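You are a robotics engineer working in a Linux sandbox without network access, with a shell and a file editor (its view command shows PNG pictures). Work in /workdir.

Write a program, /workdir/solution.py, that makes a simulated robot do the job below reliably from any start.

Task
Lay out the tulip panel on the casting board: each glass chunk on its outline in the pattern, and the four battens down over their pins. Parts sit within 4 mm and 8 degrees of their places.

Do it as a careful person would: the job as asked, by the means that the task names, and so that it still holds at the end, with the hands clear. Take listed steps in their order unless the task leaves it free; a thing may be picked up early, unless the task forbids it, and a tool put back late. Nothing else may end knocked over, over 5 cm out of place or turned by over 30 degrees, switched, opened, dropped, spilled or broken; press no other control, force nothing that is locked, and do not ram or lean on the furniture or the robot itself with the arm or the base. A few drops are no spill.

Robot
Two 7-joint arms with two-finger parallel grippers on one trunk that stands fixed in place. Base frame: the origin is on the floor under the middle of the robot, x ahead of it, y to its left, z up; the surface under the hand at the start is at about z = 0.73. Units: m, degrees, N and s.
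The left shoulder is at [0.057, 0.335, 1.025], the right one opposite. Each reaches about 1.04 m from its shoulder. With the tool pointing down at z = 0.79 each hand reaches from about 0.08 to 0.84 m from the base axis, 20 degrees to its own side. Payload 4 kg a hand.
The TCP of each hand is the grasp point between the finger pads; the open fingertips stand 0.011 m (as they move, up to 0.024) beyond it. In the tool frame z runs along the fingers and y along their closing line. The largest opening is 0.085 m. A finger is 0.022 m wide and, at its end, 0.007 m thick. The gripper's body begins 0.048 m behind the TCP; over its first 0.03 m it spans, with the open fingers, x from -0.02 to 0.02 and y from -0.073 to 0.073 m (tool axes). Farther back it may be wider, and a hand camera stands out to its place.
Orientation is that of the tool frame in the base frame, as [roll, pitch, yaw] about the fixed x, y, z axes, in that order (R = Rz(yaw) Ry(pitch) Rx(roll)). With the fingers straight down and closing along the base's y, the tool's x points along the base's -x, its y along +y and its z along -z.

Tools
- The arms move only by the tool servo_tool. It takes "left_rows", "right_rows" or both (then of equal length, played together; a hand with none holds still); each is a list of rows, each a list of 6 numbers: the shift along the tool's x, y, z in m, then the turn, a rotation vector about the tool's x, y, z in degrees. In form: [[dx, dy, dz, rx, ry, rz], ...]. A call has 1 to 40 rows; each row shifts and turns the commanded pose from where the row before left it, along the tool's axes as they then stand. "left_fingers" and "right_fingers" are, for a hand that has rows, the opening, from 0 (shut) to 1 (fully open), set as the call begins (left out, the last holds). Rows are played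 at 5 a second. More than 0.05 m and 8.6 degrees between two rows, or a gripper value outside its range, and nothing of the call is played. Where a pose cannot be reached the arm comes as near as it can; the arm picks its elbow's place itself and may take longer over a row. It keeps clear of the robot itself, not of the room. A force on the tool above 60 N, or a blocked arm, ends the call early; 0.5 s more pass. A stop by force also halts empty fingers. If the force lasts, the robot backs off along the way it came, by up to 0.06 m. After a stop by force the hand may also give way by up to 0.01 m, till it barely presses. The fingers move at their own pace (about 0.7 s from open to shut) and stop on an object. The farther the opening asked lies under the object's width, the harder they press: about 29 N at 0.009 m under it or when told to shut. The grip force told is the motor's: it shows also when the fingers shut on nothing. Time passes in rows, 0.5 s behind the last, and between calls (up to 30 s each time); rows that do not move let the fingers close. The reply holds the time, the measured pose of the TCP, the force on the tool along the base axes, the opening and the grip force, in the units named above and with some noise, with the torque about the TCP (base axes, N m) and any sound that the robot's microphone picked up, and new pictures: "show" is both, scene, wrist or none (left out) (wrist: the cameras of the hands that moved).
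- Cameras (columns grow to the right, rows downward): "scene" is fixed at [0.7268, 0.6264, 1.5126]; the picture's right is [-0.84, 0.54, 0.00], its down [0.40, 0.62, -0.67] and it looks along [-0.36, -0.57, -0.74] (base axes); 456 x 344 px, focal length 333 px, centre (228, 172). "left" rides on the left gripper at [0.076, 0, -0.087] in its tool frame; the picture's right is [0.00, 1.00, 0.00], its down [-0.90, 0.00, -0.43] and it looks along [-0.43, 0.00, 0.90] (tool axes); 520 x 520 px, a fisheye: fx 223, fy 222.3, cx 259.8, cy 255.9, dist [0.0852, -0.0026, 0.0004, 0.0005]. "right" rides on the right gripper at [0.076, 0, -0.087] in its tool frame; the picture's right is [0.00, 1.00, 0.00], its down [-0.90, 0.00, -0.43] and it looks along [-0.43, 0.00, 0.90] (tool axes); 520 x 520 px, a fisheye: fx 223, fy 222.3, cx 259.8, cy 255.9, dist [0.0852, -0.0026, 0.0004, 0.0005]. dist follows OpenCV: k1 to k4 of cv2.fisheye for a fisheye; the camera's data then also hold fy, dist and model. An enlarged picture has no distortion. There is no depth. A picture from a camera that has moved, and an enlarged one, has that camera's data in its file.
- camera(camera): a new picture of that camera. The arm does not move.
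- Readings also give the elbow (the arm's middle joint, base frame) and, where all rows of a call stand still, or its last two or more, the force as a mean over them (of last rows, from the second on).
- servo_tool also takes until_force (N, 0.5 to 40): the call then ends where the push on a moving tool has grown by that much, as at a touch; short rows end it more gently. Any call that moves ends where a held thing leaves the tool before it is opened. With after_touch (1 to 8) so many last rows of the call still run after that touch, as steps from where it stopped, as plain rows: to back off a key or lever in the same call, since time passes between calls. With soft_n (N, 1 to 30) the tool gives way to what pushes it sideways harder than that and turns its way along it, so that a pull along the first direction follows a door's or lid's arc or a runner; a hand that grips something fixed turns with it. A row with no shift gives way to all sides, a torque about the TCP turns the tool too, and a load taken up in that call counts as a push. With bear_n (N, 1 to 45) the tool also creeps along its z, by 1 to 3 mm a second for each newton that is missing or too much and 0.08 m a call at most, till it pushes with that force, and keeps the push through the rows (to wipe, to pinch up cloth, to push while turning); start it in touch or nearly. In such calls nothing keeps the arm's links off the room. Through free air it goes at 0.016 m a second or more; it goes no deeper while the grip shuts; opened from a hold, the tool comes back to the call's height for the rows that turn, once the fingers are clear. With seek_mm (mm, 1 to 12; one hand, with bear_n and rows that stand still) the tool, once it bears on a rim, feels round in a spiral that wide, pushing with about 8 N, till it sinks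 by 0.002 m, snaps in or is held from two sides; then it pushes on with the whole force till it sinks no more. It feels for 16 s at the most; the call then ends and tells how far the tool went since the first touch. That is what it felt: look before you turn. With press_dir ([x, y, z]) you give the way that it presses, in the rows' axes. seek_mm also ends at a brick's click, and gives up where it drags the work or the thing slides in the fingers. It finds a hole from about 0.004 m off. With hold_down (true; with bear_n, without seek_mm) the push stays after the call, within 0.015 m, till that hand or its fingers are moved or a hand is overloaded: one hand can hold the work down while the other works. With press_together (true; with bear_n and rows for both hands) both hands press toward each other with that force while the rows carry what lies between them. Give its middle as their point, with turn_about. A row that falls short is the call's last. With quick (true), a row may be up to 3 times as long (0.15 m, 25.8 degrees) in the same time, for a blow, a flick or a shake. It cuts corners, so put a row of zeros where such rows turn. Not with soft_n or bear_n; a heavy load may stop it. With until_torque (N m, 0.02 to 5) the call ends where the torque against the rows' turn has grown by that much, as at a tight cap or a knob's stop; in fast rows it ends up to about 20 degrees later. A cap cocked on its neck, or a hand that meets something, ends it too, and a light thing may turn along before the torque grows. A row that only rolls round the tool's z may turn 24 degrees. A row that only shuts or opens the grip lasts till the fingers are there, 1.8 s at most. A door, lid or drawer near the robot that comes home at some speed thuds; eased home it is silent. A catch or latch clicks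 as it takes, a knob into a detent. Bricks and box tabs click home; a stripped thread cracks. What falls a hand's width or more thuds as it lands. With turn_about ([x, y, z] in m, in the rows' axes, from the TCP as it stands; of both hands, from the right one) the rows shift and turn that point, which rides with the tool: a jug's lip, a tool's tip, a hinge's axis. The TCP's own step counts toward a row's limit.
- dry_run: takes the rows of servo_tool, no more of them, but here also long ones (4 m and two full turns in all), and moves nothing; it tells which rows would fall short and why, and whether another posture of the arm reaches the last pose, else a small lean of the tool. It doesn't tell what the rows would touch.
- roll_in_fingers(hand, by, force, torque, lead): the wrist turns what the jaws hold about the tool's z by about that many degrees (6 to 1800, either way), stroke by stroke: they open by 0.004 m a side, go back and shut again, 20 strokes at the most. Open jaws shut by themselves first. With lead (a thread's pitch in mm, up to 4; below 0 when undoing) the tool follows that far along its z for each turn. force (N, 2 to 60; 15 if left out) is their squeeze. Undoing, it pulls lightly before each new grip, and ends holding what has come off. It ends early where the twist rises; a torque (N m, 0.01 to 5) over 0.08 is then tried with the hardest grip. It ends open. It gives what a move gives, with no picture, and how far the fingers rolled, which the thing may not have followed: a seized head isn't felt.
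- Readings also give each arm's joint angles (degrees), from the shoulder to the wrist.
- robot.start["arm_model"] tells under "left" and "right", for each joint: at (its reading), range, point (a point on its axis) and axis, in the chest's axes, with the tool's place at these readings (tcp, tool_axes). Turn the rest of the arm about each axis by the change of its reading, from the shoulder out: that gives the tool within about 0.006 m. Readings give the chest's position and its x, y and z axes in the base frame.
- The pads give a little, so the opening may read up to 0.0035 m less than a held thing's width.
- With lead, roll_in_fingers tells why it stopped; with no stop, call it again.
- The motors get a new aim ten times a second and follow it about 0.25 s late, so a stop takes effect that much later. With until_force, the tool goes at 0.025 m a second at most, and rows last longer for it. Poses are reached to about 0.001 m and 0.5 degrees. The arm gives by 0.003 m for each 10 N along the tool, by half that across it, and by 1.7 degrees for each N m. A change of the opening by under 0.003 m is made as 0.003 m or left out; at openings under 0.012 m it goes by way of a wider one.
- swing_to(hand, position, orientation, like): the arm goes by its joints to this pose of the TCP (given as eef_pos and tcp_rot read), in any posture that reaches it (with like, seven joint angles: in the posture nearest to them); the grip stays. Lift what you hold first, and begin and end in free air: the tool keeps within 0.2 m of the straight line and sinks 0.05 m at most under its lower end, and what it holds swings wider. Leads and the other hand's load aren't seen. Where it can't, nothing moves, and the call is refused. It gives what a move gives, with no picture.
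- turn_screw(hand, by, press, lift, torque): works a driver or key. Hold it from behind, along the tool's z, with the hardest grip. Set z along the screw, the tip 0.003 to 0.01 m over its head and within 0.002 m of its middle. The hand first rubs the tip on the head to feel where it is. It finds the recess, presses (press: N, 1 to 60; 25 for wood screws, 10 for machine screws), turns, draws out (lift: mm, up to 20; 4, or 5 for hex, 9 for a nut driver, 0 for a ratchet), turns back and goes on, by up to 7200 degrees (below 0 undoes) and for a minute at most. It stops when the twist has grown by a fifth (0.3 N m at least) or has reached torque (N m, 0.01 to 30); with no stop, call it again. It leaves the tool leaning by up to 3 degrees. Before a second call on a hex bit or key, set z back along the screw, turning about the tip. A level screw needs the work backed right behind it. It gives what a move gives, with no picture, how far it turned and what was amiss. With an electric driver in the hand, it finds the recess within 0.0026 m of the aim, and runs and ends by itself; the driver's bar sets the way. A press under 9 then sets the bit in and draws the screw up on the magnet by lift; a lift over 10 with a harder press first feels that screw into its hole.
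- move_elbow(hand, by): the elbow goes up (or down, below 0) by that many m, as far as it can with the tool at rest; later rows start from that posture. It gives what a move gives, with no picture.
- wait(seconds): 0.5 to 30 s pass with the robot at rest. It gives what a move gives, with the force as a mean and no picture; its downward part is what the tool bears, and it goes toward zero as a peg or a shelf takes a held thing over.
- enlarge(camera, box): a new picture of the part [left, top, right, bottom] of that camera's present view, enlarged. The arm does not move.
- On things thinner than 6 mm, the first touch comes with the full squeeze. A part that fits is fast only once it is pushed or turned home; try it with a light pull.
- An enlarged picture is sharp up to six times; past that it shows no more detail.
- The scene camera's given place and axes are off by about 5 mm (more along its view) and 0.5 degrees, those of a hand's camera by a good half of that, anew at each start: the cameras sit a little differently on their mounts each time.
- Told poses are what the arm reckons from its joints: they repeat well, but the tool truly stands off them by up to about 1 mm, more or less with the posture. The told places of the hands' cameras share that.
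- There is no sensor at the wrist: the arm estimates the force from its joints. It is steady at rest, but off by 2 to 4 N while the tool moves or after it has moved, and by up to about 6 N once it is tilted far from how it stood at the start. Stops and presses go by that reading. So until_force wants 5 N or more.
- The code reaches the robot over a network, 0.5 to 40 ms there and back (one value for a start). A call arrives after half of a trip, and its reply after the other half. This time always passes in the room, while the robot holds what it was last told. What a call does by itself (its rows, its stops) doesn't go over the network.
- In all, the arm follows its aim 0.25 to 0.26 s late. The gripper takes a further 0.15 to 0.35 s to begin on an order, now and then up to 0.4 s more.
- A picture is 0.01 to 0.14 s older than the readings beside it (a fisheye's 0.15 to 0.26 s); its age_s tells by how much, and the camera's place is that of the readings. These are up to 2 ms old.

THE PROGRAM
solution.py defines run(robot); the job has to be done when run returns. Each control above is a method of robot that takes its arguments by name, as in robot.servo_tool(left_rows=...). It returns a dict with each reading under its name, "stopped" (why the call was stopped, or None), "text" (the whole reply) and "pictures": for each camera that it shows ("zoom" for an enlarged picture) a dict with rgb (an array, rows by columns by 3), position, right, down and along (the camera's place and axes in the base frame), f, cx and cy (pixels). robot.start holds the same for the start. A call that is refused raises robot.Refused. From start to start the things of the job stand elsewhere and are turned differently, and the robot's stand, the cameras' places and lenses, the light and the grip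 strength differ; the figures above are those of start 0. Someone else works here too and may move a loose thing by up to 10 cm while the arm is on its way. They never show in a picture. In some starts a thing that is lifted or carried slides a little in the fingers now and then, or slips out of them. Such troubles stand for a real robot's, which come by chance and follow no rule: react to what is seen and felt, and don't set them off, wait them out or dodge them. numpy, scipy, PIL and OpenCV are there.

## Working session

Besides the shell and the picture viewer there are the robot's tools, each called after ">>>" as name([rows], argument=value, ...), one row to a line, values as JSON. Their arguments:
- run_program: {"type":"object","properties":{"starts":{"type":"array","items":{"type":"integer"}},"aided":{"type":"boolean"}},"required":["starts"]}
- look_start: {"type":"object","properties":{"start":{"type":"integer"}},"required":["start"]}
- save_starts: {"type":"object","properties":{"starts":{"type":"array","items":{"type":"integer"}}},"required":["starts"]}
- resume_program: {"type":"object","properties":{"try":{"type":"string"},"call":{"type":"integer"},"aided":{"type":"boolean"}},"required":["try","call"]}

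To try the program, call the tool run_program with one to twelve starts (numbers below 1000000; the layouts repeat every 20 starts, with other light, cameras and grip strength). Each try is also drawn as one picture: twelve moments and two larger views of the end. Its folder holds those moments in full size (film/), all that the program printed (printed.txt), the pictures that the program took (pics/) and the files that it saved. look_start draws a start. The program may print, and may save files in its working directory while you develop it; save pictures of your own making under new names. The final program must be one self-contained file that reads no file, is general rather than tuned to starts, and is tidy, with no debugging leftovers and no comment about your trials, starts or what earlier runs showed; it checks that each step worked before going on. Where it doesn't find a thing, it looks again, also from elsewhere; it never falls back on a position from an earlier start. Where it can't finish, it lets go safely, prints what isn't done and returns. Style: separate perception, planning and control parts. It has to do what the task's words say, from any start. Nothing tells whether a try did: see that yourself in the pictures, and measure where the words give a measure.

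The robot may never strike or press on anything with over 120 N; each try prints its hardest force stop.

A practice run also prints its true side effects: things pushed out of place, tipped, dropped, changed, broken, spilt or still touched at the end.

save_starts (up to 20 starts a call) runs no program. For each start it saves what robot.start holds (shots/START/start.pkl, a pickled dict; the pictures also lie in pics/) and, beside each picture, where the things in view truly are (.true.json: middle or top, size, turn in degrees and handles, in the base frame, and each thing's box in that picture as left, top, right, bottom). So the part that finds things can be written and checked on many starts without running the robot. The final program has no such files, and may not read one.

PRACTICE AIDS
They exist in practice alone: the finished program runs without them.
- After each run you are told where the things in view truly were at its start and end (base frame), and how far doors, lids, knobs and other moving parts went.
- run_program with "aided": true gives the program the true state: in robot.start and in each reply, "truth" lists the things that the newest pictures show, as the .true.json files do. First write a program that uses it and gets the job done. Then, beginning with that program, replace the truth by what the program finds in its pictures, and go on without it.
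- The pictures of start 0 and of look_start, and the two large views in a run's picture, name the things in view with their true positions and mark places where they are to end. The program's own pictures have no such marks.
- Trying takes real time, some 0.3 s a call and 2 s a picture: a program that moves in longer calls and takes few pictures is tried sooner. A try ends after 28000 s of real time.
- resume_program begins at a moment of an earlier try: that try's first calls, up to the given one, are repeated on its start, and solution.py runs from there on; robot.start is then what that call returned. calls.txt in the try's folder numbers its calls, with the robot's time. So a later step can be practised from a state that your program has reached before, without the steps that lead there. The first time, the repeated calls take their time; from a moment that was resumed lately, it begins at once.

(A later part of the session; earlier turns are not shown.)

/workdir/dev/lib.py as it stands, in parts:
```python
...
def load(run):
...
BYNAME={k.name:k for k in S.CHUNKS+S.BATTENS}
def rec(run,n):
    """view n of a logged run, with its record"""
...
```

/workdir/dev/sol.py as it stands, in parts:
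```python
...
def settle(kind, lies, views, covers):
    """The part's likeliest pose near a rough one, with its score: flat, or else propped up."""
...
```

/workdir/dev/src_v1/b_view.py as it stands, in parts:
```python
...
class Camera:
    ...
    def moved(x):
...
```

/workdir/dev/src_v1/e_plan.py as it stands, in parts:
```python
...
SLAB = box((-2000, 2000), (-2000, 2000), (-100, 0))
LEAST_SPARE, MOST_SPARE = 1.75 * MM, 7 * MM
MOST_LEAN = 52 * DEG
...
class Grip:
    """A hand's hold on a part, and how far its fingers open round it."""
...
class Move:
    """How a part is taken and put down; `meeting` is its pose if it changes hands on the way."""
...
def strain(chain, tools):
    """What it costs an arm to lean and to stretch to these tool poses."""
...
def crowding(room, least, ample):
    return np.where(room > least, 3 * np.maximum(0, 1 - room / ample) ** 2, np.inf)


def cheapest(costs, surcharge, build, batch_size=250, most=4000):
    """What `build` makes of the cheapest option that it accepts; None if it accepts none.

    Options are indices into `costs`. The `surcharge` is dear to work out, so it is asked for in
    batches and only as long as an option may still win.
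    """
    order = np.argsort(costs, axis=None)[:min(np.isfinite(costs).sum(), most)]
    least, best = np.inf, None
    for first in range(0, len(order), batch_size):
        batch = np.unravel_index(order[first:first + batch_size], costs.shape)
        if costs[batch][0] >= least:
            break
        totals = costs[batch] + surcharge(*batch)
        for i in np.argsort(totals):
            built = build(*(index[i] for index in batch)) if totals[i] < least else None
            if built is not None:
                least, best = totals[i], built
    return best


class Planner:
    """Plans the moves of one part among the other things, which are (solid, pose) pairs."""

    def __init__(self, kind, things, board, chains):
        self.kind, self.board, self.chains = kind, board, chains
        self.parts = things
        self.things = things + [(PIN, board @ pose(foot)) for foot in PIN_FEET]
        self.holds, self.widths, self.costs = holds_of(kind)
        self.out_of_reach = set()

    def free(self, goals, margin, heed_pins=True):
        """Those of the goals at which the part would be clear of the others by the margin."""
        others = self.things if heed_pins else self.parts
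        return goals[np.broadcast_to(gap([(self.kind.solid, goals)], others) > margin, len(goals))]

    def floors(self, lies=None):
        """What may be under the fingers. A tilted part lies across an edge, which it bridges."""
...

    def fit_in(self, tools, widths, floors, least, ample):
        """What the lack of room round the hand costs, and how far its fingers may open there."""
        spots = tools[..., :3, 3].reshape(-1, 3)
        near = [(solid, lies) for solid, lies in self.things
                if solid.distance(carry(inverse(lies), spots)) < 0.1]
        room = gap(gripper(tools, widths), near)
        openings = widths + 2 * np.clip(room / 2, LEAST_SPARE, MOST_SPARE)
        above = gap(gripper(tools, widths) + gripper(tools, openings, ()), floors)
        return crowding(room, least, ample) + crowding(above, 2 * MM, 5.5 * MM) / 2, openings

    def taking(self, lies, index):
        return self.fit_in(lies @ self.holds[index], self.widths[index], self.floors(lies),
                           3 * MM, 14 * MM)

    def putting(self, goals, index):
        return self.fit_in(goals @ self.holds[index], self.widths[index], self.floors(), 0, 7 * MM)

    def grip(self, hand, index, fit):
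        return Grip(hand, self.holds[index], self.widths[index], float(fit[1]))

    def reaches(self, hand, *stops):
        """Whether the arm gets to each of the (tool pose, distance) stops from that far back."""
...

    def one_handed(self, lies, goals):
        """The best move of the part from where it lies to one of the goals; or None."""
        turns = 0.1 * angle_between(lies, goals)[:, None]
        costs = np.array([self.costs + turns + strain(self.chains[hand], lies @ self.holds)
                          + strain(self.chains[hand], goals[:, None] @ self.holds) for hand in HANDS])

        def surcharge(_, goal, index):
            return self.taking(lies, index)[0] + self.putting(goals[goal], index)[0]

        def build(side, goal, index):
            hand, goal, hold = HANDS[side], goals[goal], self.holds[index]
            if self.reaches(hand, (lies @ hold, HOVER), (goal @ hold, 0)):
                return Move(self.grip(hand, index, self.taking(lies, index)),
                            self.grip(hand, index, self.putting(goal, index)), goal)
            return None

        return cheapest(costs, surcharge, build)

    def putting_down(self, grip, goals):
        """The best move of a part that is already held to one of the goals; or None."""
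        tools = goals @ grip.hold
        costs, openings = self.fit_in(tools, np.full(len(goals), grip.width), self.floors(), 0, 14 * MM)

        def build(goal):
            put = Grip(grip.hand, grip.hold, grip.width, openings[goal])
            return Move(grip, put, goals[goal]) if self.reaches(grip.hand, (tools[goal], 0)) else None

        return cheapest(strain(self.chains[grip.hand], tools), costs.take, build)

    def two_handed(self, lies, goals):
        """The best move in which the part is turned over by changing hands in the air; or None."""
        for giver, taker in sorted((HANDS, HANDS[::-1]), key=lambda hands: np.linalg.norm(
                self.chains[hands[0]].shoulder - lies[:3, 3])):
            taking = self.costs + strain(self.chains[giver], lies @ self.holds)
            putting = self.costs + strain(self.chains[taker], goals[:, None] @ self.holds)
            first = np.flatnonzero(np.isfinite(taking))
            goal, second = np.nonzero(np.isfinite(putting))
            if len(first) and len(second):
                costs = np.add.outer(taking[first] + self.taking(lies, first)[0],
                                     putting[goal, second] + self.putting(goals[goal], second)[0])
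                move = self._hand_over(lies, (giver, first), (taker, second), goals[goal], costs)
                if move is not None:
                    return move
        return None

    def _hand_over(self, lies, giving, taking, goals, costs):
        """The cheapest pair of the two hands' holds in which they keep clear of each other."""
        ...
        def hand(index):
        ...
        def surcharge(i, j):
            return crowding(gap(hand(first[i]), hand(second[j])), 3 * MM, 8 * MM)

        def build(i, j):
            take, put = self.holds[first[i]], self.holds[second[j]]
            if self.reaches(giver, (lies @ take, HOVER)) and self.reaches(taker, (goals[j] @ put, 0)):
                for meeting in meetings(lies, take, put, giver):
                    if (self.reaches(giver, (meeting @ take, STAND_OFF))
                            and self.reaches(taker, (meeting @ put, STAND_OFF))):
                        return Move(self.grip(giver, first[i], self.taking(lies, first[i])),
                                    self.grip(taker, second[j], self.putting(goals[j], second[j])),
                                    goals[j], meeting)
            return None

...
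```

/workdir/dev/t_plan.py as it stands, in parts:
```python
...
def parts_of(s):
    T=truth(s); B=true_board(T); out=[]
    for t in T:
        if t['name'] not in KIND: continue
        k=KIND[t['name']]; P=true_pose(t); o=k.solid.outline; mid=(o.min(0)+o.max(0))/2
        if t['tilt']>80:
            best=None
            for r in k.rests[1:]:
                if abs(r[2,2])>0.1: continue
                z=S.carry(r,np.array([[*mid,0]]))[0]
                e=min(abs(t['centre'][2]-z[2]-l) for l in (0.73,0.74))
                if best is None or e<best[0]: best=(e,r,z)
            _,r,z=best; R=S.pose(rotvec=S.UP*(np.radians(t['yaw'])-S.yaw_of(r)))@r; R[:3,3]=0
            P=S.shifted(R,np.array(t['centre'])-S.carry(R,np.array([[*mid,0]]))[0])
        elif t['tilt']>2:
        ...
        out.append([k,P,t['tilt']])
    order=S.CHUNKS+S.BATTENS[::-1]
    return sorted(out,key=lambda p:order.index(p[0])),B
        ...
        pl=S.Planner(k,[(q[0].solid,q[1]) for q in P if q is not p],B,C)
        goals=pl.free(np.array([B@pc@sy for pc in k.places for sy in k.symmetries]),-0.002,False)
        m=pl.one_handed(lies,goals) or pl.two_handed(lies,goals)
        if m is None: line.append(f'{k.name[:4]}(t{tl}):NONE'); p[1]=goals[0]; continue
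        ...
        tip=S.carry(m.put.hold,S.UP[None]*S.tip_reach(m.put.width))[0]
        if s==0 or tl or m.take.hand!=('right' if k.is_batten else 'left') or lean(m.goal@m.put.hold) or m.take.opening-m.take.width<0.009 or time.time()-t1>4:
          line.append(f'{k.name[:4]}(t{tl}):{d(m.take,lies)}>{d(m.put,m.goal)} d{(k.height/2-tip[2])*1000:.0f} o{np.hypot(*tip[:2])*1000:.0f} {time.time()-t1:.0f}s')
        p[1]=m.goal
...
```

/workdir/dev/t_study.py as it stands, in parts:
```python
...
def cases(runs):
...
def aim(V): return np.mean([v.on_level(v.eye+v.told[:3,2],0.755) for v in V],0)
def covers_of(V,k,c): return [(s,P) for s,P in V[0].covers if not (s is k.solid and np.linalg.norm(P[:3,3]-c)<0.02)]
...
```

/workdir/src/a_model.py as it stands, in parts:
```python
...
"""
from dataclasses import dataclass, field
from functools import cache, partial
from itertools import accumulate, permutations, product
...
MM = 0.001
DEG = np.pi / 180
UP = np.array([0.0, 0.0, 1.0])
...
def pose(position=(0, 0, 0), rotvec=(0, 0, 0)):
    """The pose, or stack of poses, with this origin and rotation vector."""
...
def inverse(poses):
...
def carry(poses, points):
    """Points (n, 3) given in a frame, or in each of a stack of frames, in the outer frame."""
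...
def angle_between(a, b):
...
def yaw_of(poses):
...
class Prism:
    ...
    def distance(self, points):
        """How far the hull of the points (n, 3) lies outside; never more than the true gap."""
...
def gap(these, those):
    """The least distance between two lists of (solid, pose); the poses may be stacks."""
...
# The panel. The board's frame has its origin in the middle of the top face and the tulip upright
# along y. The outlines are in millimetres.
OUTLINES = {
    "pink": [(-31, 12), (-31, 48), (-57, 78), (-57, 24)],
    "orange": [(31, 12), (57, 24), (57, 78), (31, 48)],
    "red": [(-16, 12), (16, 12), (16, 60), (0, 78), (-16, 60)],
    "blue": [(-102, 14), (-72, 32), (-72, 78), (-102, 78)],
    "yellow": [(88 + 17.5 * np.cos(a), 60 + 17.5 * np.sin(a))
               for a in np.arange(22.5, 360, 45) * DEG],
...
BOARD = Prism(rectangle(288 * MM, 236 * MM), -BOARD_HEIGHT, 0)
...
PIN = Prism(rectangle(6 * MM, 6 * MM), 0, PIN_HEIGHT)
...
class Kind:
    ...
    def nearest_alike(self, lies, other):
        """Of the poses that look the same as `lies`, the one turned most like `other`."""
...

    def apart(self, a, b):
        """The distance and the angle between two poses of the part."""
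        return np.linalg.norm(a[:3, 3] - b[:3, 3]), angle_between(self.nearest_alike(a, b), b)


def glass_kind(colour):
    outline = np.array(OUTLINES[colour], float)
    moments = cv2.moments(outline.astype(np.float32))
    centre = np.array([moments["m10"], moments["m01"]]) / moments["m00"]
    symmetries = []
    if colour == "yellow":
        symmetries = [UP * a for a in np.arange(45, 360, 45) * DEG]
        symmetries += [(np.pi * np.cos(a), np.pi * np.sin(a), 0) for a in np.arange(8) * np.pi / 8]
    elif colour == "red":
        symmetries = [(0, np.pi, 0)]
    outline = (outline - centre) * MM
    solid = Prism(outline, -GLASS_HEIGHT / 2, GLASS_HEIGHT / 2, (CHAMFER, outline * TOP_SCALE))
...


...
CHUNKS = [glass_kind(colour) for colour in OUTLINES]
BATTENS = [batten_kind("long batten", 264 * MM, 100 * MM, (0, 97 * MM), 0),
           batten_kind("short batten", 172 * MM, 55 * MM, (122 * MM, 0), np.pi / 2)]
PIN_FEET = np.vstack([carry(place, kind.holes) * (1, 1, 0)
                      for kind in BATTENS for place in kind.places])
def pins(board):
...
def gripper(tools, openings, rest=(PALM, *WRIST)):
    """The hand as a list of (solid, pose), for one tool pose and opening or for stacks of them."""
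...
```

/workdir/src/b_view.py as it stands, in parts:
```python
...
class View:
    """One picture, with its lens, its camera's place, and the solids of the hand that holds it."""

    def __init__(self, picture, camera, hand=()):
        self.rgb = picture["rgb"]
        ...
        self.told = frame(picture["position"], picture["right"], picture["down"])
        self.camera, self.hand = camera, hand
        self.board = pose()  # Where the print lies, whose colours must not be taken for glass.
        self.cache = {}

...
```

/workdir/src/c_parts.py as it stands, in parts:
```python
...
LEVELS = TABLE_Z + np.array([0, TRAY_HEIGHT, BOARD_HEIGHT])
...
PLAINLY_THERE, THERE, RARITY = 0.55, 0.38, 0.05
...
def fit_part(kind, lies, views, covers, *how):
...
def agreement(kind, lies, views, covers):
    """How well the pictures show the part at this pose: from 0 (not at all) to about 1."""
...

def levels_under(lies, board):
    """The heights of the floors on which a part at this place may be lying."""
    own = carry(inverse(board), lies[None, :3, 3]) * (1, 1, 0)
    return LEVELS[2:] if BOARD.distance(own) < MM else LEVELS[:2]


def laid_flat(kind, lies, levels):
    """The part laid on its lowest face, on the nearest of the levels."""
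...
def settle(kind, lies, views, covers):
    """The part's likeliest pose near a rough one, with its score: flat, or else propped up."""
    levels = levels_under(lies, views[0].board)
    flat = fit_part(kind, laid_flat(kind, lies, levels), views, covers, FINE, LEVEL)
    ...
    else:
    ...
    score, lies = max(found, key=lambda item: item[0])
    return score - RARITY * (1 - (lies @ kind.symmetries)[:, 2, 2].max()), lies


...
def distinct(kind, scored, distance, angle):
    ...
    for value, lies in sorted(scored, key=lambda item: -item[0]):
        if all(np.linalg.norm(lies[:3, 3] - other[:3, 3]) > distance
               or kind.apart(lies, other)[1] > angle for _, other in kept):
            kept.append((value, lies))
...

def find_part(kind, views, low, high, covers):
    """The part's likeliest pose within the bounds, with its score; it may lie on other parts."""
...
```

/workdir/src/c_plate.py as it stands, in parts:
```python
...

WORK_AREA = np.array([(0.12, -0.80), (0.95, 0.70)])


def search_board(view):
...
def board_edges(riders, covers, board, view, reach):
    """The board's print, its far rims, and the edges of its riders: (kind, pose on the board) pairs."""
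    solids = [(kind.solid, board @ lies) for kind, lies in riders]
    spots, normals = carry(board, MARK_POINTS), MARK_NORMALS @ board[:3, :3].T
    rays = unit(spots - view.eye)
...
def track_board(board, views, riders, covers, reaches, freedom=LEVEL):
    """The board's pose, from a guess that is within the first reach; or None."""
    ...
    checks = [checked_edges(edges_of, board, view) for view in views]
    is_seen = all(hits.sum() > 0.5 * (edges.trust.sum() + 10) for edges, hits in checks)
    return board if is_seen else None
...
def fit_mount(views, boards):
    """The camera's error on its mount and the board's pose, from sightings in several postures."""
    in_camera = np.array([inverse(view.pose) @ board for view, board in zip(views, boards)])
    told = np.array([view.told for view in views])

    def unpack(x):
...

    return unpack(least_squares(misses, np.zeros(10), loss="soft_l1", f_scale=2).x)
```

```bash
cd /workdir; sed -n '255,325p' runs/011_start0/log.txt | cut -c1-150 | grep -v "find \(cream\|brown\)"; sed -n '/ 2895/,$p' runs/011_start1/log.txt | head -5; awk '$1>2880' runs/011_start1/log.txt | cut -c1-150 | head -40
```

```text
 1852 r1183 c368   lowered [ 0.4  0.8 15. ] [-0.  -0.5  0. ] F [-0.3  1.   1.2] True
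 1855 r1185 c371   board v129 [431.1 -69.3 748.9] y-94.36 err[2.1 0.7]
 1860 r1191 c372   lowered [-0.9 -0.3  5.8] [ 0.1  0.2 -0. ] F [1.4 0.2 2.1] True
 1863 r1193 c375   board v130 [432.5 -69.4 748.9] y-94.42 err[3.5 0.6]
 1868 r1197 c376   lowered [-0.1  0.6 14.1] [-0.  -0.4 -0.1] F [0.2 0.6 1.4] True
 1872 r1199 c379   board v131 [431.3 -69.1 749.1] y-94.27 err[2.3 0.9]
 1876 r1204 c380   lowered [ 0.6  0.  14. ] [-0.1  0.2  0.3] F [0.4 0.2 3.3] True
 1876 r1204 c380   TROUBLE put_home the long batten would not go down in its place
 1876 r1204 c380 empty_hands
 1876 r1204 c380 put_aside
 1889 r1218 c383   lowered [ 0.8  0.2 -0.8] [0.1 0.1 0.3] F [ 0.1 -0.2  1.2] True
 1889 r1220 c384 LAY long batten 2
 1901 r1229 c389   find long batten v132,133 0.84 at[ 426 -320  752] t0/0 err[ 0.4 -0.1  0. ] y-0
 1902 r1229 c389   one_handed r lean0 spare7.0 tip[27  0 -4] > r lean0 spare6.2 tip[27  0 -4]
 1908 r1238 c391   confirm long batten v134 0.87 moved [-0.8 -0.3  0. ] at[ 426 -320  752] t0/0 err[-0.4 -0.4  0. ] y-0 
 1911 r1243 c393   took w0.0 [ 0.1 -0.7  0.6]
 1916 r1248 c396   NO board v135 [431.3 -69.1 749.1] y-94.27 err[2.3 0.9]
 1938 r1259 c400 FOUND board [428.7 -69.2 748.8] y-94.11 err[-0.3  0.8]
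 1947 r1270 c402   NO board v138 [428.7 -69.2 748.8] y-94.11 err[-0.3  0.8]
 1971 r1282 c406 FOUND board [429.2 -68.8 748.5] y-94.80 err[0.2 1.2]
 1980 r1294 c408   NO board v141 [429.2 -68.8 748.5] y-94.80 err[0.2 1.2]
 2004 r1306 c412 FOUND board [427.9 -70.3 748.2] y-94.32 err[-1.1 -0.3]
 2014 r1317 c414   NO board v144 [427.9 -70.3 748.2] y-94.32 err[-1.1 -0.3]
 2037 r1329 c418 FOUND board [428.9 -69.3 748.4] y-94.17 err[-0.1  0.7]
 2037 r1329 c418   TROUBLE put_home the long batten would not go down in its place
 2037 r1329 c418 empty_hands
 2038 r1329 c418 put_aside
 2049 r1344 c420   lowered [-0.2  0.3 -0.4] [-0.1 -0.1  0.1] F [0.9 1.2 0.6] True
 2050 r1346 c421 LAY long batten 3
 2062 r1355 c426   find long batten v147,148 0.89 at[ 426 -320  752] t0/0 err[ 0.6 -0.1  0. ] y-0
 2063 r1355 c426   one_handed r lean0 spare7.0 tip[27  0 -4] > r lean0 spare6.2 tip[27  0 -4]
 2068 r1364 c428   confirm long batten v149 0.90 moved [0.5 0.5 0. ] at[ 426 -320  752] t0/0 err[1.  0.4 0. ] y-0 
 2072 r1370 c430   took w0.0 [-0.4 -0.3  0. ]
 2081 r1379 c433   board v150 [430.  -69.6 749.3] y-94.28 err[1.  0.4]
 2087 r1384 c434   lowered [-0.2  0.4 -1.5] [0.2 0.1 0.1] F [-2.6  1.2  7.4] False
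 2092 r1389 c438   board v151 [430.2 -69.2 748.9] y-94.26 err[1.2 0.8]
 2092 r1389 c438   confirm long batten v151 1.03 moved [ 0.  -0.9  0. ] at[527 -77 760] t0/0 err[ 0.6  0.2 -0.4] y-0 home 1.4 0.0
 2092 r1389 c438 LAY long batten 1
 2105 r1398 c442   find long batten v152,153 0.85 at[ 424 -371  752] t0/0 err[-0.   0.2  0. ] y-0
 2105 r1398 c442   one_handed r lean0 spare7.0 tip[13  0 -4] > r lean0 spare2.4 tip[13  0 -4]
 2112 r1406 c444   confirm long batten v154 0.95 moved [-0.7 -0.5  0. ] at[ 423 -371  752] t0/0 err[-0.7 -0.3  0. ] y0 
 2116 r1412 c446   took w0.0 [-0.4  0.1 -0.4]
 2123 r1416 c449   NO board v155 [430.2 -69.2 748.9] y-94.26 err[1.2 0.8]
 2146 r1428 c453 FOUND board [427.1 -69.8 746.2] y-94.11 err[-1.9  0.2]
 2155 r1439 c455   NO board v158 [427.1 -69.8 746.2] y-94.11 err[-1.9  0.2]
 2178 r1450 c459 FOUND board [427.4 -69.9 746.2] y-94.21 err[-1.6  0.1]
 2188 r1462 c461   NO board v161 [427.4 -69.9 746.2] y-94.21 err[-1.6  0.1]
 2210 r1473 c465 FOUND board [427.5 -69.7 745.5] y-94.16 err[-1.5  0.3]
 2219 r1484 c467   NO board v164 [427.5 -69.7 745.5] y-94.16 err[-1.5  0.3]
 2242 r1496 c471 FOUND board [427.3 -69.7 745.6] y-94.11 err[-1.7  0.3]
 2242 r1496 c471   TROUBLE put_home the long batten would not go down in its place
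 2242 r1496 c471 empty_hands
 2242 r1496 c471 put_aside
 2254 r1511 c473   lowered [ 0.6 -0.1  0.2] [-0.1 -0.1  0.1] F [1.7 1.4 0.8] True
 2255 r1512 c474 LAY long batten 2
 2266 r1522 c479   find long batten v167,168 0.83 at[ 427 -320  752] t0/0 err[-0.2  0.5  0. ] y-0
 2267 r1522 c479   one_handed r lean0 spare7.0 tip[13  0 -4] > r lean0 spare2.4 tip[13  0 -4]
 2272 r1529 c481   confirm long batten v169 0.91 moved [-0.3 -0.4  0. ] at[ 426 -321  752] t0/0 err[-0.6  0.1  0. ] y-0 
 2275 r1535 c483   took w0.0 [ 0.1 -0.3 -0.5]
 2281 r1539 c486   NO board v170 [427.3 -69.7 745.6] y-94.11 err[-1.7  0.3]
 2301 r1551 c490 FOUND board [428.4 -69.8 745.9] y-94.30 err[-0.6  0.2]
 2310 r1561 c492   NO board v173 [428.4 -69.8 745.9] y-94.30 err[-0.6  0.2]
 2333 r1572 c496 FOUND board [427.6 -69.5 745.5] y-94.78 err[-1.4  0.5]
 2344 r1583 c498   NO board v176 [427.6 -69.5 745.5] y-94.78 err[-1.4  0.5]
 2367 r1594 c502 FOUND board [427.6 -70.  745.9] y-94.20 err[-1.4 -0. ]
 2378 r1606 c504   NO board v179 [427.6 -70.  745.9] y-94.20 err[-1.4 -0. ]
 2401 r1617 c508 FOUND board [427.7 -69.8 745.6] y-94.11 err[-1.3  0.2]
 2401 r1617 c508   TROUBLE put_home the long batten would not go down in its place
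 2401 r1617 c508 empty_hands
 2401 r1617 c508 put_aside
 2413 r1632 c510   lowered [ 0.1 -0.   0.5] [ 0.2 -0.2 -0.3] F [1.7 0.  1.8] True
 2888 r2124 c661   NO board v247 [509.2  -3.  748.7] y-90.68 err[18.2  0. ]
 2927 r2145 c667   TROUBLE find_board the casting board was not found
 2927 r2145 c667 empty_hands
 2927 r2145 c667 put_aside
 2943 r2160 c669   lowered [-0.4  0.4  6. ] [ 0.1 -0.   0.1] F [-0.3  0.8  1.5] True
 2945 r2161 c670 LAY long batten 2
 2954 r2174 c675   swing right
 2966 r2184 c680   find long batten v251,252 0.80 at[432 248 754] t2/2 err[-0.6 -1.1 -1.9] y0
 2967 r2184 c680   one_handed l lean2 spare7.0 tip[-27   0  -4] > l lean0 spare2.6 tip[-27   0  -4]
 2973 r2191 c682   confirm long batten v253 0.94 moved [1.2 1.3 0. ] at[434 249 754] t2/2 err[ 0.6  0.2 -1.9] y0 
 2977 r2197 c684   took w0.0 [0.4 0.4 0.3]
 2983 r2200 c687   NO board v254 [509.2  -3.  748.7] y-90.68 err[18.2  0. ]
 3008 r2212 c691 FOUND board [495.6  -4.8 769.5] y-88.80 err[ 4.6 -1.8]
 3020 r2222 c693   board v257 [496.5   0.7 781.4] y-86.99 err[5.5 3.7]
 3025 r2228 c694   lowered [-0.3  0.4 -4.2] [-0.1  0.1 -0. ] F [ 1.   0.3 -0.3] False
 3031 r2231 c698   NO board v258 [496.5   0.7 781.4] y-86.99 err[5.5 3.7]
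 3050 r2249 c703   find long batten v259,260 1.10 at[317  -9 742] t0/0 err[1.3 0.7 0. ] y0
 3063 r2260 c707   find long batten v261,262 0.98 at[317 -10 742] t0/0 err[0.8 0.1 0. ] y0
 3063 r2260 c707 LAY long batten 3
 3077 r2270 c711   find long batten v263,264 0.95 at[317 -10 741] t0/0 err[ 0.8  0.1 -1. ] y0
 3078 r2270 c711   one_handed l lean0 spare7.0 tip[40  0  4] > l lean0 spare7.0 tip[40  0  4]
 3089 r2283 c714   confirm long batten v265 1.07 moved [-0.8 -0.2  0. ] at[316 -10 741] t0/0 err[ 0.  -0.1 -1. ] y1 
 3094 r2289 c716   took w0.0 [ 0.8 -0.1 -0.2]
 3099 r2292 c719   NO board v266 [496.5   0.7 781.4] y-86.99 err[5.5 3.7]
 3137 r2313 c725   TROUBLE find_board the casting board was not found
 3137 r2313 c725 empty_hands
 3137 r2313 c725 put_aside
 3153 r2332 c727   lowered [-0.1 -0.5 -0.5] [-0.  -0.3 -0.2] F [1.8 1.  3. ] True
 3154 r2333 c728 LAY long batten 4
 3168 r2347 c733   find long batten v270,271 0.78 at[434 248 750] t0/0 err[-0.5 -0.5 -1.7] y-0
 3169 r2347 c733   one_handed l lean0 spare7.0 tip[40  0 -4] > l lean0 spare7.0 tip[40  0 -4]
 3174 r2354 c735   confirm long batten v272 1.11 moved [0.2 0.1 0. ] at[434 249 750] t0/0 err[-0.3 -0.5 -1.7] y-0 
 3178 r2360 c737   took w0.0 [0.  0.8 0.8]
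 3183 r2364 c740   NO board v273 [496.5   0.7 781.4] y-86.99 err[5.5 3.7]
 3218 r2383 c746   TROUBLE find_board the casting board was not found
 3218 r2383 c746 empty_hands
 3218 r2383 c746 put_aside
 3234 r2396 c748   lowered [ 0.2 -0.4 -2.9] [-0.1 -0.4 -0.3] F [0.5 0.5 2.2] False
 3236 r2398 c749 LAY long batten 5
 3250 r2407 c754   find long batten v277,278 0.49 at[434 249 752] t51/0 err[-0.9 -0.2  0.3] y-0
```

```bash
cd /workdir; cat dev/t1.py | head -50; python - <<'E'
import re
def sub(f,a,b,n=1):
    s=open(f).read(); assert s.count(a)>=1,(f,a); open(f,'w').write(s.replace(a,b) if n==0 else s.replace(a,b,n))
sub('src/a_model.py','''OUTLINES = {
    "pink": [(-31, 12), (-31, 48), (-57, 78), (-57, 24)],
    "orange": [(31, 12), (57, 24), (57, 78), (31, 48)],
    "red": [(-16, 12), (16, 12), (16, 60), (0, 78), (-16, 60)],
    "blue": [(-102, 14), (-72, 32), (-72, 78), (-102, 78)],
''','''OUTLINES = {
    "blue": [(-102, 14), (-72, 32), (-72, 78), (-102, 78)],
    "pink": [(-31, 12), (-31, 48), (-57, 78), (-57, 24)],
    "orange": [(31, 12), (57, 24), (57, 78), (31, 48)],
    "red": [(-16, 12), (16, 12), (16, 60), (0, 78), (-16, 60)],
''')
sub('src/a_model.py','''# along y. The outlines are in millimetres.
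''','''# along y. The outlines are in millimetres, in an order that leaves the fingers room beside each.
''')
sub('src/a_model.py','from dataclasses import dataclass, field\n','from contextlib import contextmanager\nfrom dataclasses import dataclass, field, replace\n')
sub('src/a_model.py','''    def apart(self, a, b):
        """The distance and the angle between two poses of the part."""
        return np.linalg.norm(a[:3, 3] - b[:3, 3]), angle_between(self.nearest_alike(a, b), b)
''','''    def apart(self, a, b):
        """The distance and the angle between two poses of the part."""
        return np.linalg.norm(a[:3, 3] - b[:3, 3]), angle_between(self.nearest_alike(a, b), b)

    def is_near(self, a, b, distance, angle):
        return bool((np.array(self.apart(a, b)) < (distance, angle)).all())

    def tilt(self, lies):
        return np.arccos(min((lies @ self.symmetries)[:, 2, 2].max(), 1))
''')
sub('src/c_parts.py','return score - RARITY * (1 - (lies @ kind.symmetries)[:, 2, 2].max()), lies','return score - RARITY * (1 - np.cos(kind.tilt(lies))), lies')
sub('src/c_parts.py','''        if all(np.linalg.norm(lies[:3, 3] - other[:3, 3]) > distance
               or kind.apart(lies, other)[1] > angle for _, other in kept):''','''        if all(np.linalg.norm(lies[:3, 3] - other[:3, 3]) > distance
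               or kind.apart(lies, other)[1] > angle for _, other in kept):''')
sub('src/c_parts.py','''def levels_under(lies, board):
    """The heights of the floors on which a part at this place may be lying."""
    own = carry(inverse(board), lies[None, :3, 3]) * (1, 1, 0)
    return LEVELS[2:] if BOARD.distance(own) < MM else LEVELS[:2]


''','''def is_over(board, point):
    return BOARD.distance(carry(inverse(board), point[None]) * (1, 1, 0)) < MM


''')
sub('src/c_parts.py','levels = levels_under(lies, views[0].board)','levels = LEVELS[2:] if is_over(views[0].board, lies[:3, 3]) else LEVELS[:2]')
sub('src/b_view.py','''    """One picture, with its lens, its camera's place, and the solids of the hand that holds it."""

    def __init__(self, picture, camera, hand=()):''','''    """One picture, with its lens, its camera's place, and the solids of its hand and of its load."""

    def __init__(self, picture, camera, hand=(), load=()):''')
sub('src/b_view.py','self.camera, self.hand = camera, hand\n','self.camera, self.hand, self.load = camera, hand, load\n')
sub('src/c_plate.py','''WORK_AREA = np.array([(0.12, -0.80), (0.95, 0.70)])
''','''WORK_AREA = np.array([(0.12, -0.80), (0.95, 0.70)])
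NEAR_TRACK, WIDE_TRACK = np.array([5, 3, 2, 1.2]) * MM, np.array([12, 8, 4, 2, 1.2, 1.2]) * MM
''')
sub('src/c_plate.py','''    solids = [(kind.solid, board @ lies) for kind, lies in riders]
''','''    solids, covers = [(kind.solid, board @ lies) for kind, lies in riders], [*covers, *view.load]
''')
sub('src/c_plate.py','hits.sum() > 0.5 *','hits.sum() > 0.4 *')
E
cat > dev/t_flip.py <<'E'
from lib import *
from t_study import *
for run,name,nums in cases(sum([sorted(glob.glob('/workdir/runs/'+a+'*')) for a in sys.argv[1:]],[])):
    if name.split()[0] not in('red','yellow'): continue
    V=[rec(run,n) for n in nums]; k=BYNAME[name]
    if not V: continue
    c=aim(V); r=0.06+k.radius; cov=covers_of(V,k,c)
    sc,P=S.find_part(k,V,c[:2]-r,c[:2]+r,cov)
    if P is None: continue
    F=S.fit_part(k,P@S.pose(rotvec=(0,np.pi,0)),V,cov,S.FINE,S.LEVEL)
    print(run[4:],name[:3],f'{P[2,2]:.0f} {sc:.2f} flipped {S.agreement(k,F,V,cov):.2f}',end=' | ')
E
cd dev; python t_flip.py 011 015
```

```text
from t_study import *
ims=[]
for run in ('011_start0','011_start1'):
    N=len(glob.glob(f'/workdir/runs/{run}/views/*')); line=[]; seen=set()
    for n in range(15,N+1):
        v=rec(run,n)
        if v.d['stack'][-1]!='put_home': continue
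        k=BYNAME[v.d['load'][0]]; P=v.load[0][1]; T=v.d['tool']
        if (k.name,round(v.d['load'][1][0,3],3)) in seen: continue
        seen.add((k.name,round(v.d['load'][1][0,3],3)))
        out=[]
        for fr in ([1,0,1,0,1,0],[1,0,0,0,0,0]):
            Q=S.fit_part(k,P,[v],(),S.FINE,np.array(fr),T[:3,:3]); D=S.inverse(T)@Q@S.inverse(P)@T
            out.append(f"{((Q-P)[:3,3]@T[:3,:3]*1000).round(1)} {np.degrees(S.rotvec_of(D))[1]:.1f} {S.agreement(k,Q,[v],()):.2f}")
        print(run[-1],n,k.name,round(S.part_outline(k,(),P,v)[2].sum()),' | '.join(out))
        if run=='011_start1' and len(ims)<12: ims.append(crop(v,k,P,min(k.radius*1.3,0.1),370))
save('a',grid(ims,4))
start0 red 1 0.65 flipped 0.30 | start0 yel 1 0.55 flipped 0.37 | start0 yel 1 0.56 flipped 0.30 | start0 yel 1 0.50 flipped 0.50 | start1 red 1 0.77 flipped 0.28 | start1 yel 1 0.70 flipped 0.35 | start1 red 1 0.73 flipped 0.25 | start1 yel 1 0.58 flipped 0.46 | start1 red 1 0.75 flipped 0.26 | start45 yel 1 0.67 flipped 0.57 | start48 yel 1 0.71 flipped 0.52 | start50 yel 1 0.69 flipped 0.40 | start53 red 1 0.68 flipped 0.34 | start53 yel 1 0.61 flipped 0.34 | start55 yel 1 0.62 flipped 0.34 | 
```

```bash
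cd /workdir; python - <<'E'
def sub(f,a,b):
    s=open(f).read(); assert s.count(a)==1,(f,a,s.count(a)); open(f,'w').write(s.replace(a,b))
sub('src/a_model.py','''    symmetries = []
    if colour == "yellow":
        symmetries = [UP * a for a in np.arange(45, 360, 45) * DEG]
        symmetries += [(np.pi * np.cos(a), np.pi * np.sin(a), 0) for a in np.arange(8) * np.pi / 8]
    elif colour == "red":
        symmetries = [(0, np.pi, 0)]
''','''    symmetries = [UP * a * DEG for a in range(45, 360, 45)] if colour == "yellow" else []
''')
sub('src/c_plate.py','''    """The camera's error on its mount and the board's pose, from sightings in several postures."""''',
'''    """The camera's error on its mount and the board's pose, from sightings in several postures.

    Gives None if the sightings don't agree.
    """''')
sub('src/c_plate.py','''    return unpack(least_squares(misses, np.zeros(10), loss="soft_l1", f_scale=2).x)''',
'''    fit = least_squares(misses, np.zeros(10), loss="soft_l1", f_scale=2)
    return unpack(fit.x) if np.abs(fit.fun).max() < 8 else None''')
E
cat > src/c_track.py <<'E'


# ---- What is known of the table -------------------------------------------------------

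@dataclass(eq=False)
class Part:
    """One of the panel's parts, where it was last known to lie, and whether it still does."""
    kind: Kind
    lies: np.ndarray = None
    is_there: bool = False
    tries: int = 0
    passed_over: int = 0

    @property
    def centre(self):
        return self.lies[:3, 3]


class Bench:
    """The board's pose and the parts' poses, kept up to date from pictures."""

    def __init__(self):
        self.board = pose()
        self.parts = [Part(kind) for kind in BATTENS + CHUNKS for _ in kind.places]
        self.level_spots = []  # Poses on the floor, off the board, where a part has lain flat.

    def present(self, but=None):
        return [part for part in self.parts if part.is_there and part is not but]

    def others(self, part):
        return [(other.kind.solid, other.lies) for other in self.present(part)]

    def homes(self, kind):
        return np.array([self.board @ place @ turn for place in kind.places for turn in kind.symmetries])

    def is_home(self, part, distance, angle):
        return part.is_there and any(part.kind.is_near(part.lies, self.board @ place, distance, angle)
                                     for place in part.kind.places)

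    def sight_board(self, guess, views, reaches, freedom=LEVEL, unsure=None):
        """The board's pose near a guess, or None. The parts on it help, but for the unsure one."""
        riders = [(part.kind, inverse(self.board) @ part.lies) for part in self.present(unsure)
                  if is_over(self.board, part.centre)]
        covers = [(unsure.kind.solid, unsure.lies)] if unsure and unsure.is_there else []
        for view in views:
            view.board = guess
        return track_board(guess, views, riders, covers, reaches, freedom) if views else None

    def move_board(self, board):
        """Take a new pose of the board; what lies on it has moved with it."""
        for part in self.parts:
            if part.lies is not None and is_over(self.board, part.centre):
                part.lies = board @ inverse(self.board) @ part.lies
        self.board = board

    def shows_board_unmoved(self, view):
        board = self.sight_board(self.board, [view], NEAR_TRACK)
        return board is not None and np.linalg.norm(
            carry(board, PIN_FEET) - carry(self.board, PIN_FEET), axis=1).max() < 3 * MM

    def shows_unmoved(self, part, view):
        covers = self.others(part)
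        lies = fit_part(part.kind, part.lies, [view], covers, FINE, LEVEL)
        return (part.kind.is_near(lies, part.lies, 3 * MM, 6 * DEG)
                and agreement(part.kind, lies, [view], covers) > THERE)

    def locate(self, part, views, centre, reach):
        """Look for the part within reach of the centre, and take its likeliest pose."""
        covers = self.others(part)
        found = [find_part(part.kind, views, centre[:2] - reach, centre[:2] + reach, covers)]
        if part.lies is not None and np.linalg.norm(part.centre - centre) < reach:
            found.append(settle(part.kind, part.lies, views, covers))
        self._take(part, *max(found, key=lambda item: item[0]))

    def revise(self, views, centre, reach, but=None):
        """Measure the parts near the centre anew, and look round for those that have moved."""
        near = [part for part in self.present(but) if np.linalg.norm(part.centre - centre) < reach]
        for part in near:
            self._take(part, *settle(part.kind, part.lies, views, self.others(part)))
        for part in near:
            if not part.is_there:
                self.locate(part, views, part.centre, 0.1 + part.kind.radius)

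    def _take(self, part, score, lies):
        part.is_there = score > THERE
        if part.is_there:
            part.lies = lies
            spot = pose(part.centre - UP * part.kind.height / 2, UP * yaw_of(lies))
            is_new = all(np.linalg.norm((spot - old)[:3, 3]) > 15 * MM for old in self.level_spots)
            if is_new and part.kind.tilt(lies) < DEG and not is_over(self.board, part.centre):
                self.level_spots.append(spot)
E
python - <<'E'
def sub(f,a,b):
    s=open(f).read(); assert s.count(a)==1,(f,a,s.count(a)); open(f,'w').write(s.replace(a,b))
f='/workdir/src/e_plan.py'
sub(f,'LEAST_SPARE, MOST_SPARE = 1.75 * MM, 7 * MM','LEAST_SPARE, MOST_SPARE = 1.25 * MM, 7 * MM')
sub(f,'''        self.kind, self.board, self.chains = kind, board, chains
        self.parts = things
        self.things = things + [(PIN, board @ pose(foot)) for foot in PIN_FEET]
''','''        self.kind, self.board, self.chains = kind, board, chains
        self.parts, self.things = parts, parts + pins(board)
''')
sub(f,'''    """Plans the moves of one part among the other things, which are (solid, pose) pairs."""

    def __init__(self, kind, things, board, chains):''','''    """Plans the moves of one part among the other parts, which are (solid, pose) pairs."""

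    def __init__(self, kind, parts, board, chains):''')
sub(f,'''    def free(self, goals, margin, heed_pins=True):
        """Those of the goals at which the part would be clear of the others by the margin."""
        others = self.things if heed_pins else self.parts
        return goals[np.broadcast_to(gap([(self.kind.solid, goals)], others) > margin, len(goals))]
''','''    def free(self, goals, margin, things=()):
        """Those of the goals at which the part would be clear of the others and of these things."""
        room = gap([(self.kind.solid, goals)], [*self.parts, *things])
        return goals[np.broadcast_to(room > margin, len(goals))]

    def parking(self, spots, near, rests):
        """Free poses for the part, lying in one of these ways on the few spots nearest to a point."""
        turns = pose(rotvec=np.arange(0, 360, 30)[:, None] * DEG * UP)
        goals = [spot @ turn @ rest for spot in sorted(spots, key=lambda spot: np.linalg.norm(
            spot[:3, 3] - near)) for turn in turns for rest in rests]
        return self.free(np.reshape(goals, (-1, 4, 4)), 12 * MM, [(BOARD, self.board)])[:48]
''')
sub(f,'''    def fit_in(self, tools, widths, floors, least, ample):
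''','''    def fit_in(self, tools, widths, floors, least):
''')
sub(f,'''        openings = widths + 2 * np.clip(room / 2, LEAST_SPARE, MOST_SPARE)
        above = gap(gripper(tools, widths) + gripper(tools, openings, ()), floors)
        return crowding(room, least, ample) + crowding(above, 2 * MM, 5.5 * MM) / 2, openings

    def taking(self, lies, index):
        return self.fit_in(lies @ self.holds[index], self.widths[index], self.floors(lies),
                           3 * MM, 14 * MM)

    def putting(self, goals, index):
        return self.fit_in(goals @ self.holds[index], self.widths[index], self.floors(), 0, 7 * MM)

    def grip(self, hand, index, fit):
        return Grip(hand, self.holds[index], self.widths[index], float(fit[1]))
''','''        spare = np.clip(room / 2, LEAST_SPARE, MOST_SPARE)
        above = gap(gripper(tools, widths) + gripper(tools, widths + 2 * spare, ()), floors)
        return (8 * crowding(room, least, 6 * MM) + 1.5 * crowding(above, 2 * MM, 5.5 * MM)), room

    def taking(self, lies, index):
        """The cost of taking the part by these holds, and how far the fingers open for that."""
        widths = self.widths[index]
        cost, room = self.fit_in(lies @ self.holds[index], widths, self.floors(lies), MM)
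        return (cost + 3 * crowding(room, MM, 14 * MM),
                widths + 2 * np.clip(room / 2, LEAST_SPARE, MOST_SPARE))

    def putting(self, tools, widths):
        """The cost of letting the part go at these tool poses, and how far the fingers open."""
        cost, room = self.fit_in(tools, widths, self.floors(), 0)
        return cost, widths + 2 * np.clip(room / 2 - 2 * MM, LEAST_SPARE, 4 * MM)

    def grip_to_take(self, hand, lies, index):
        return Grip(hand, self.holds[index], self.widths[index], float(self.taking(lies, index)[1]))

    def grip_to_put(self, hand, goal, index):
        hold, width = self.holds[index], self.widths[index]
        return Grip(hand, hold, width, float(self.putting(goal @ hold, width)[1]))
''')
sub(f,'''"""What the lack of room round the hand costs, and how far its fingers may open there."""''','''"""What the lack of room round and under the hand costs, and the room round it."""''')
sub(f,'return np.where(room > least, 3 * np.maximum(0, 1 - room / ample) ** 2, np.inf)','return np.where(room > least, np.maximum(0, 1 - room / ample) ** 2, np.inf)')
sub(f,'''            return self.taking(lies, index)[0] + self.putting(goals[goal], index)[0]
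''','''            return (self.taking(lies, index)[0]
                    + self.putting(goals[goal] @ self.holds[index], self.widths[index])[0])
''')
sub(f,'''                return Move(self.grip(hand, index, self.taking(lies, index)),
                            self.grip(hand, index, self.putting(goal, index)), goal)
''','''                return Move(self.grip_to_take(hand, lies, index), self.grip_to_put(hand, goal, index), goal)
''')
sub(f,'''        costs, openings = self.fit_in(tools, np.full(len(goals), grip.width), self.floors(), 0, 14 * MM)

        def build(goal):
            put = Grip(grip.hand, grip.hold, grip.width, openings[goal])
            return Move(grip, put, goals[goal]) if self.reaches(grip.hand, (tools[goal], 0)) else None

        return cheapest(strain(self.chains[grip.hand], tools), costs.take, build)
''','''
        def surcharge(goal):
            return self.putting(tools[goal], np.full(len(goal), grip.width))[0]

        def build(goal):
            put = replace(grip, opening=float(self.putting(tools[goal], grip.width)[1]))
            return Move(grip, put, goals[goal]) if self.reaches(grip.hand, (tools[goal], 0)) else None

        return cheapest(strain(self.chains[grip.hand], tools), surcharge, build)
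''')
sub(f,'''            first = np.flatnonzero(np.isfinite(taking))
            goal, second = np.nonzero(np.isfinite(putting))
            if len(first) and len(second):
                costs = np.add.outer(taking[first] + self.taking(lies, first)[0],
                                     putting[goal, second] + self.putting(goals[goal], second)[0])
                move = self._hand_over(lies, (giver, first), (taker, second), goals[goal], costs)
''','''            (first,), (goal, second) = ranked(taking, 1500), ranked(putting, 1500)
            if len(first) and len(second):
                costs = np.add.outer(
                    taking[first] + self.taking(lies, first)[0], putting[goal, second]
                    + self.putting(goals[goal] @ self.holds[second], self.widths[second])[0])
                move = self._hand_over(lies, (giver, first), (taker, second), goals[goal], costs)
''')
sub(f,'return crowding(gap(hand(first[i]), hand(second[j])), 3 * MM, 8 * MM)','return 3 * crowding(gap(hand(first[i]), hand(second[j])), 3 * MM, 8 * MM)')
sub(f,'''                        return Move(self.grip(giver, first[i], self.taking(lies, first[i])),
                                    self.grip(taker, second[j], self.putting(goals[j], second[j])),
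                                    goals[j], meeting)
''','''                        return Move(self.grip_to_take(giver, lies, first[i]),
                                    self.grip_to_put(taker, goals[j], second[j]), goals[j], meeting)
''')
sub(f,'''def cheapest(costs, surcharge, build, batch_size=250, most=4000):''','''def ranked(costs, most):
    """The indices of the least of the finite costs, the least first."""
    order = np.argsort(costs, axis=None)[:min(np.isfinite(costs).sum(), most)]
    return np.array(np.unravel_index(order, costs.shape))


def cheapest(costs, surcharge, build, batch_size=250, most=4000):''')
sub(f,'''    order = np.argsort(costs, axis=None)[:min(np.isfinite(costs).sum(), most)]
    least, best = np.inf, None
    for first in range(0, len(order), batch_size):
        batch = np.unravel_index(order[first:first + batch_size], costs.shape)
''','''    options = ranked(costs, most)
    least, best = np.inf, None
    for first in range(0, options.shape[1], batch_size):
        batch = tuple(options[:, first:first + batch_size])
''')
sub(f,'''    def one_handed(self, lies, goals):''','''    def move(self, lies, goals):
        """The best move of the part from where it lies to one of the goals; or None."""
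        move = self.one_handed(lies, goals)
        if move is None and self.kind.tilt(lies) > 30 * DEG:
            return self.two_handed(lies, goals)
        return move

    def one_handed(self, lies, goals):''')
sub(f,'''        """The best move of the part from where it lies to one of the goals; or None."""
        turns =''','''        """The best move that one hand can make alone; or None."""
        turns =''')
E
sed -i 's/^    order=S.CHUNKS+S.BATTENS\[::-1\]/    order=S.CHUNKS+S.BATTENS[::-1]/; s/,-0.002,False)/,-0.002)/; s/m=pl.one_handed(lies,goals) or pl.two_handed(lies,goals)/m=pl.move(lies,goals)/' dev/t_plan.py
cd dev; (python t_plan.py 0 3 4 5 > /tmp/p1.txt 2>&1 &) ; python t_study.py 011 015 | tail -30; cat /tmp/p1.txt
```

```text
011_start0 orange chunk [22, 23] 0.59 t0 [-0.7 -0.1  0.  -0.8  0. ] 
011_start0 yellow chunk [37, 38] 0.55 t0 [-1.  -0.3  0.  -0.2  0. ] 
011_start0 yellow chunk [40, 41] 0.56 t0 [-1.1 -0.   0.  -0.3  0. ] 
011_start0 cream chunk [45, 46] 0.56 t0 [-0.8 -0.5 -0.  -0.7  0. ] 
011_start0 purple chunk [80, 81] 0.57 t11 [-0.9 -0.3  0.  -0.3 -0.5] 
011_start0 yellow chunk [270, 271] 0.50 t0 [ 0.3 -0.7  0.   0.4  0. ] 
011_start1 brown chunk [72, 73] ABSENT 0.01
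011_start1 brown chunk [95, 96] ABSENT 0.00
011_start1 brown chunk [105, 106] ABSENT 0.00
011_start1 brown chunk [172, 173] ABSENT 0.00
011_start1 yellow chunk [179, 180] 0.58 t0 [0.3 0.1 0.  0.  0. ] 
011_start1 brown chunk [209, 210] ABSENT 0.00
011_start1 brown chunk [214, 215] 0.57 t0 [ 0.1 -1.   0.   0.2  0. ] 
011_start1 long batten [259, 260] ABSENT 1.10
015_start45 cream chunk [23, 24] 0.57 t0 [-0.9  1.4  0.   0.   0. ] 
015_start53 green chunk [15, 16] 0.70 t0 [-1.   2.2 -0.  -0.2  0. ] BAD
015_start53 purple chunk [19, 20] 0.57 t23 [-1.4  1.   1.1  0.3  2.4] 
140 median [-0.28  0.08  0.   -0.    0.  ] mad [0.58 0.42 0.   0.28 0.  ] scores [0.5  0.63 0.77 1.02] time 1.4214894428645095
0 18 blue(t0):l0/7>l0/1 d16 o12 1s | pink(t30):l20/7>l15/1 d14 o20 1s | oran(t0):l0/7>l0/4 d16 o4 1s | red (t0):r0/7>r0/1 d16 o20 2s | yell(t0):l0/7>l0/1 d16 o4 3s | crea(t0):l0/7>l0/4 d16 o0 1s | gree(t0):l0/7>l0/4 d16 o0 1s | teal(t0):l0/7>l0/3 d16 o0 1s | brow(t0):l0/7>l0/2 d16 o0 1s | purp(t11):l11/7>l0/2 d16 o5 1s | shor(t0):r0/7>r0/2 d16 o0 1s | shor(t0):r0/7>r0/1 d16 o17 0s | long(t0):r0/7>r0/4 d16 o27 1s | long(t0):r0/7>r0/1 d16 o13 0s
3 5 pink(t90):l0/7>r30/1 d12 o18 1s | oran(t0):r0/7>r0/4 d16 o4 0s | red (t0):l15/7>l15/1 d13 o25 0s | crea(t0):r0/7>r0/4 d16 o0 0s | purp(t0):l15/7>l15/1 d13 o1 0s
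4 6 pink(t15):l13/7>l15/1 d14 o20 0s | oran(t0):r0/7>r0/4 d16 o4 0s | yell(t0):r0/7>r0/2 d16 o4 1s | shor(t90):r0/7>l0/3 d16 o26 2s
5 5 oran(t0):r0/7>r0/4 d9 o4 0s | purp(t90):l0/7>r15/1 d13 o9 1s | shor(t13):r13/7>r0/1 d16 o17 0s/workdir/dev/sol.py:267: RuntimeWarning: invalid value encountered in arccos
  return np.arccos(min((lies @ self.symmetries)[:, 2, 2].max(), 1))
```

```bash
cd /workdir; sed -i 's/return np.arccos(min((lies @ self.symmetries)\[:, 2, 2\].max(), 1))/return np.arccos(np.clip((lies @ self.symmetries)[:, 2, 2].max(), -1, 1))/' src/a_model.py
python - <<'E'
s=open('/workdir/dev/t_plan.py').read()
s=s.replace("o{np.hypot(*tip[:2])*1000:.0f} {time","o{np.hypot(*tip[:2])*1000:.0f} room{pl.fit_in(m.goal@m.put.hold,m.put.width,pl.floors(),0)[1]*1000:.1f} c{pl.costs[np.abs(pl.holds-m.put.hold).sum((1,2)).argmin()]:.1f} {time")
s=s.replace("if s==0 or","if s<2 or")
open('/workdir/dev/t_plan.py','w').write(s)
E
cd dev; python t_plan.py 0 1 | tr '|' '\n'
```

```text
0 18 blue(t0):l0/7>l0/1 d16 o12 room6.8 c0.4 1s 
 pink(t30):l20/7>l15/1 d14 o20 room4.9 c2.3 1s 
 oran(t0):l0/7>l0/4 d16 o4 room37.9 c0.0 1s 
 red (t0):r0/7>r0/1 d16 o20 room4.5 c1.4 2s 
 yell(t0):l0/7>l0/1 d16 o4 room6.8 c0.5 3s 
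 crea(t0):l0/7>l0/4 d16 o0 room37.7 c0.0 1s 
 gree(t0):l0/7>l0/4 d16 o0 room12.6 c0.0 1s 
 teal(t0):l0/7>l0/3 d16 o0 room10.8 c0.0 1s 
 brow(t0):l0/7>l0/2 d16 o0 room7.6 c0.0 1s 
 purp(t11):l11/7>l0/2 d16 o5 room7.1 c0.0 1s 
 shor(t0):r0/7>r0/2 d16 o0 room7.8 c0.0 1s 
 shor(t0):r0/7>r0/1 d16 o17 room5.1 c0.2 0s 
 long(t0):r0/7>r0/4 d16 o27 room11.1 c0.2 1s 
 long(t0):r0/7>r0/1 d16 o13 room4.0 c0.0 1s
1 5 blue(t0):l0/7>l0/1 d16 o12 room6.8 c0.4 0s 
 pink(t0):l0/7>l0/1 d19 o24 room6.9 c2.3 0s 
 oran(t0):l0/7>l0/4 d16 o4 room37.9 c0.0 0s 
 red (t0):l0/7>l0/1 d16 o20 room4.5 c1.4 1s 
 yell(t0):l0/7>l0/1 d16 o4 room6.8 c0.5 1s 
 crea(t0):l0/7>l0/4 d16 o0 room37.7 c0.0 0s 
 gree(t0):l0/7>l0/4 d16 o0 room12.6 c0.0 0s 
 teal(t0):l0/7>l0/3 d16 o0 room10.8 c0.0 0s 
 brow(t0):l0/7>l0/2 d16 o0 room7.6 c0.0 0s 
 purp(t0):l0/7>l0/2 d16 o5 room7.1 c0.0 0s 
 shor(t0):r0/7>r0/2 d16 o0 room7.8 c0.0 0s 
 shor(t0):r0/7>r0/1 d16 o17 room5.1 c0.2 0s 
 long(t0):r0/7>r0/4 d16 o27 room11.1 c0.2 0s 
 long(t0):r0/7>r0/1 d16 o13 room4.0 c0.0 1s
```

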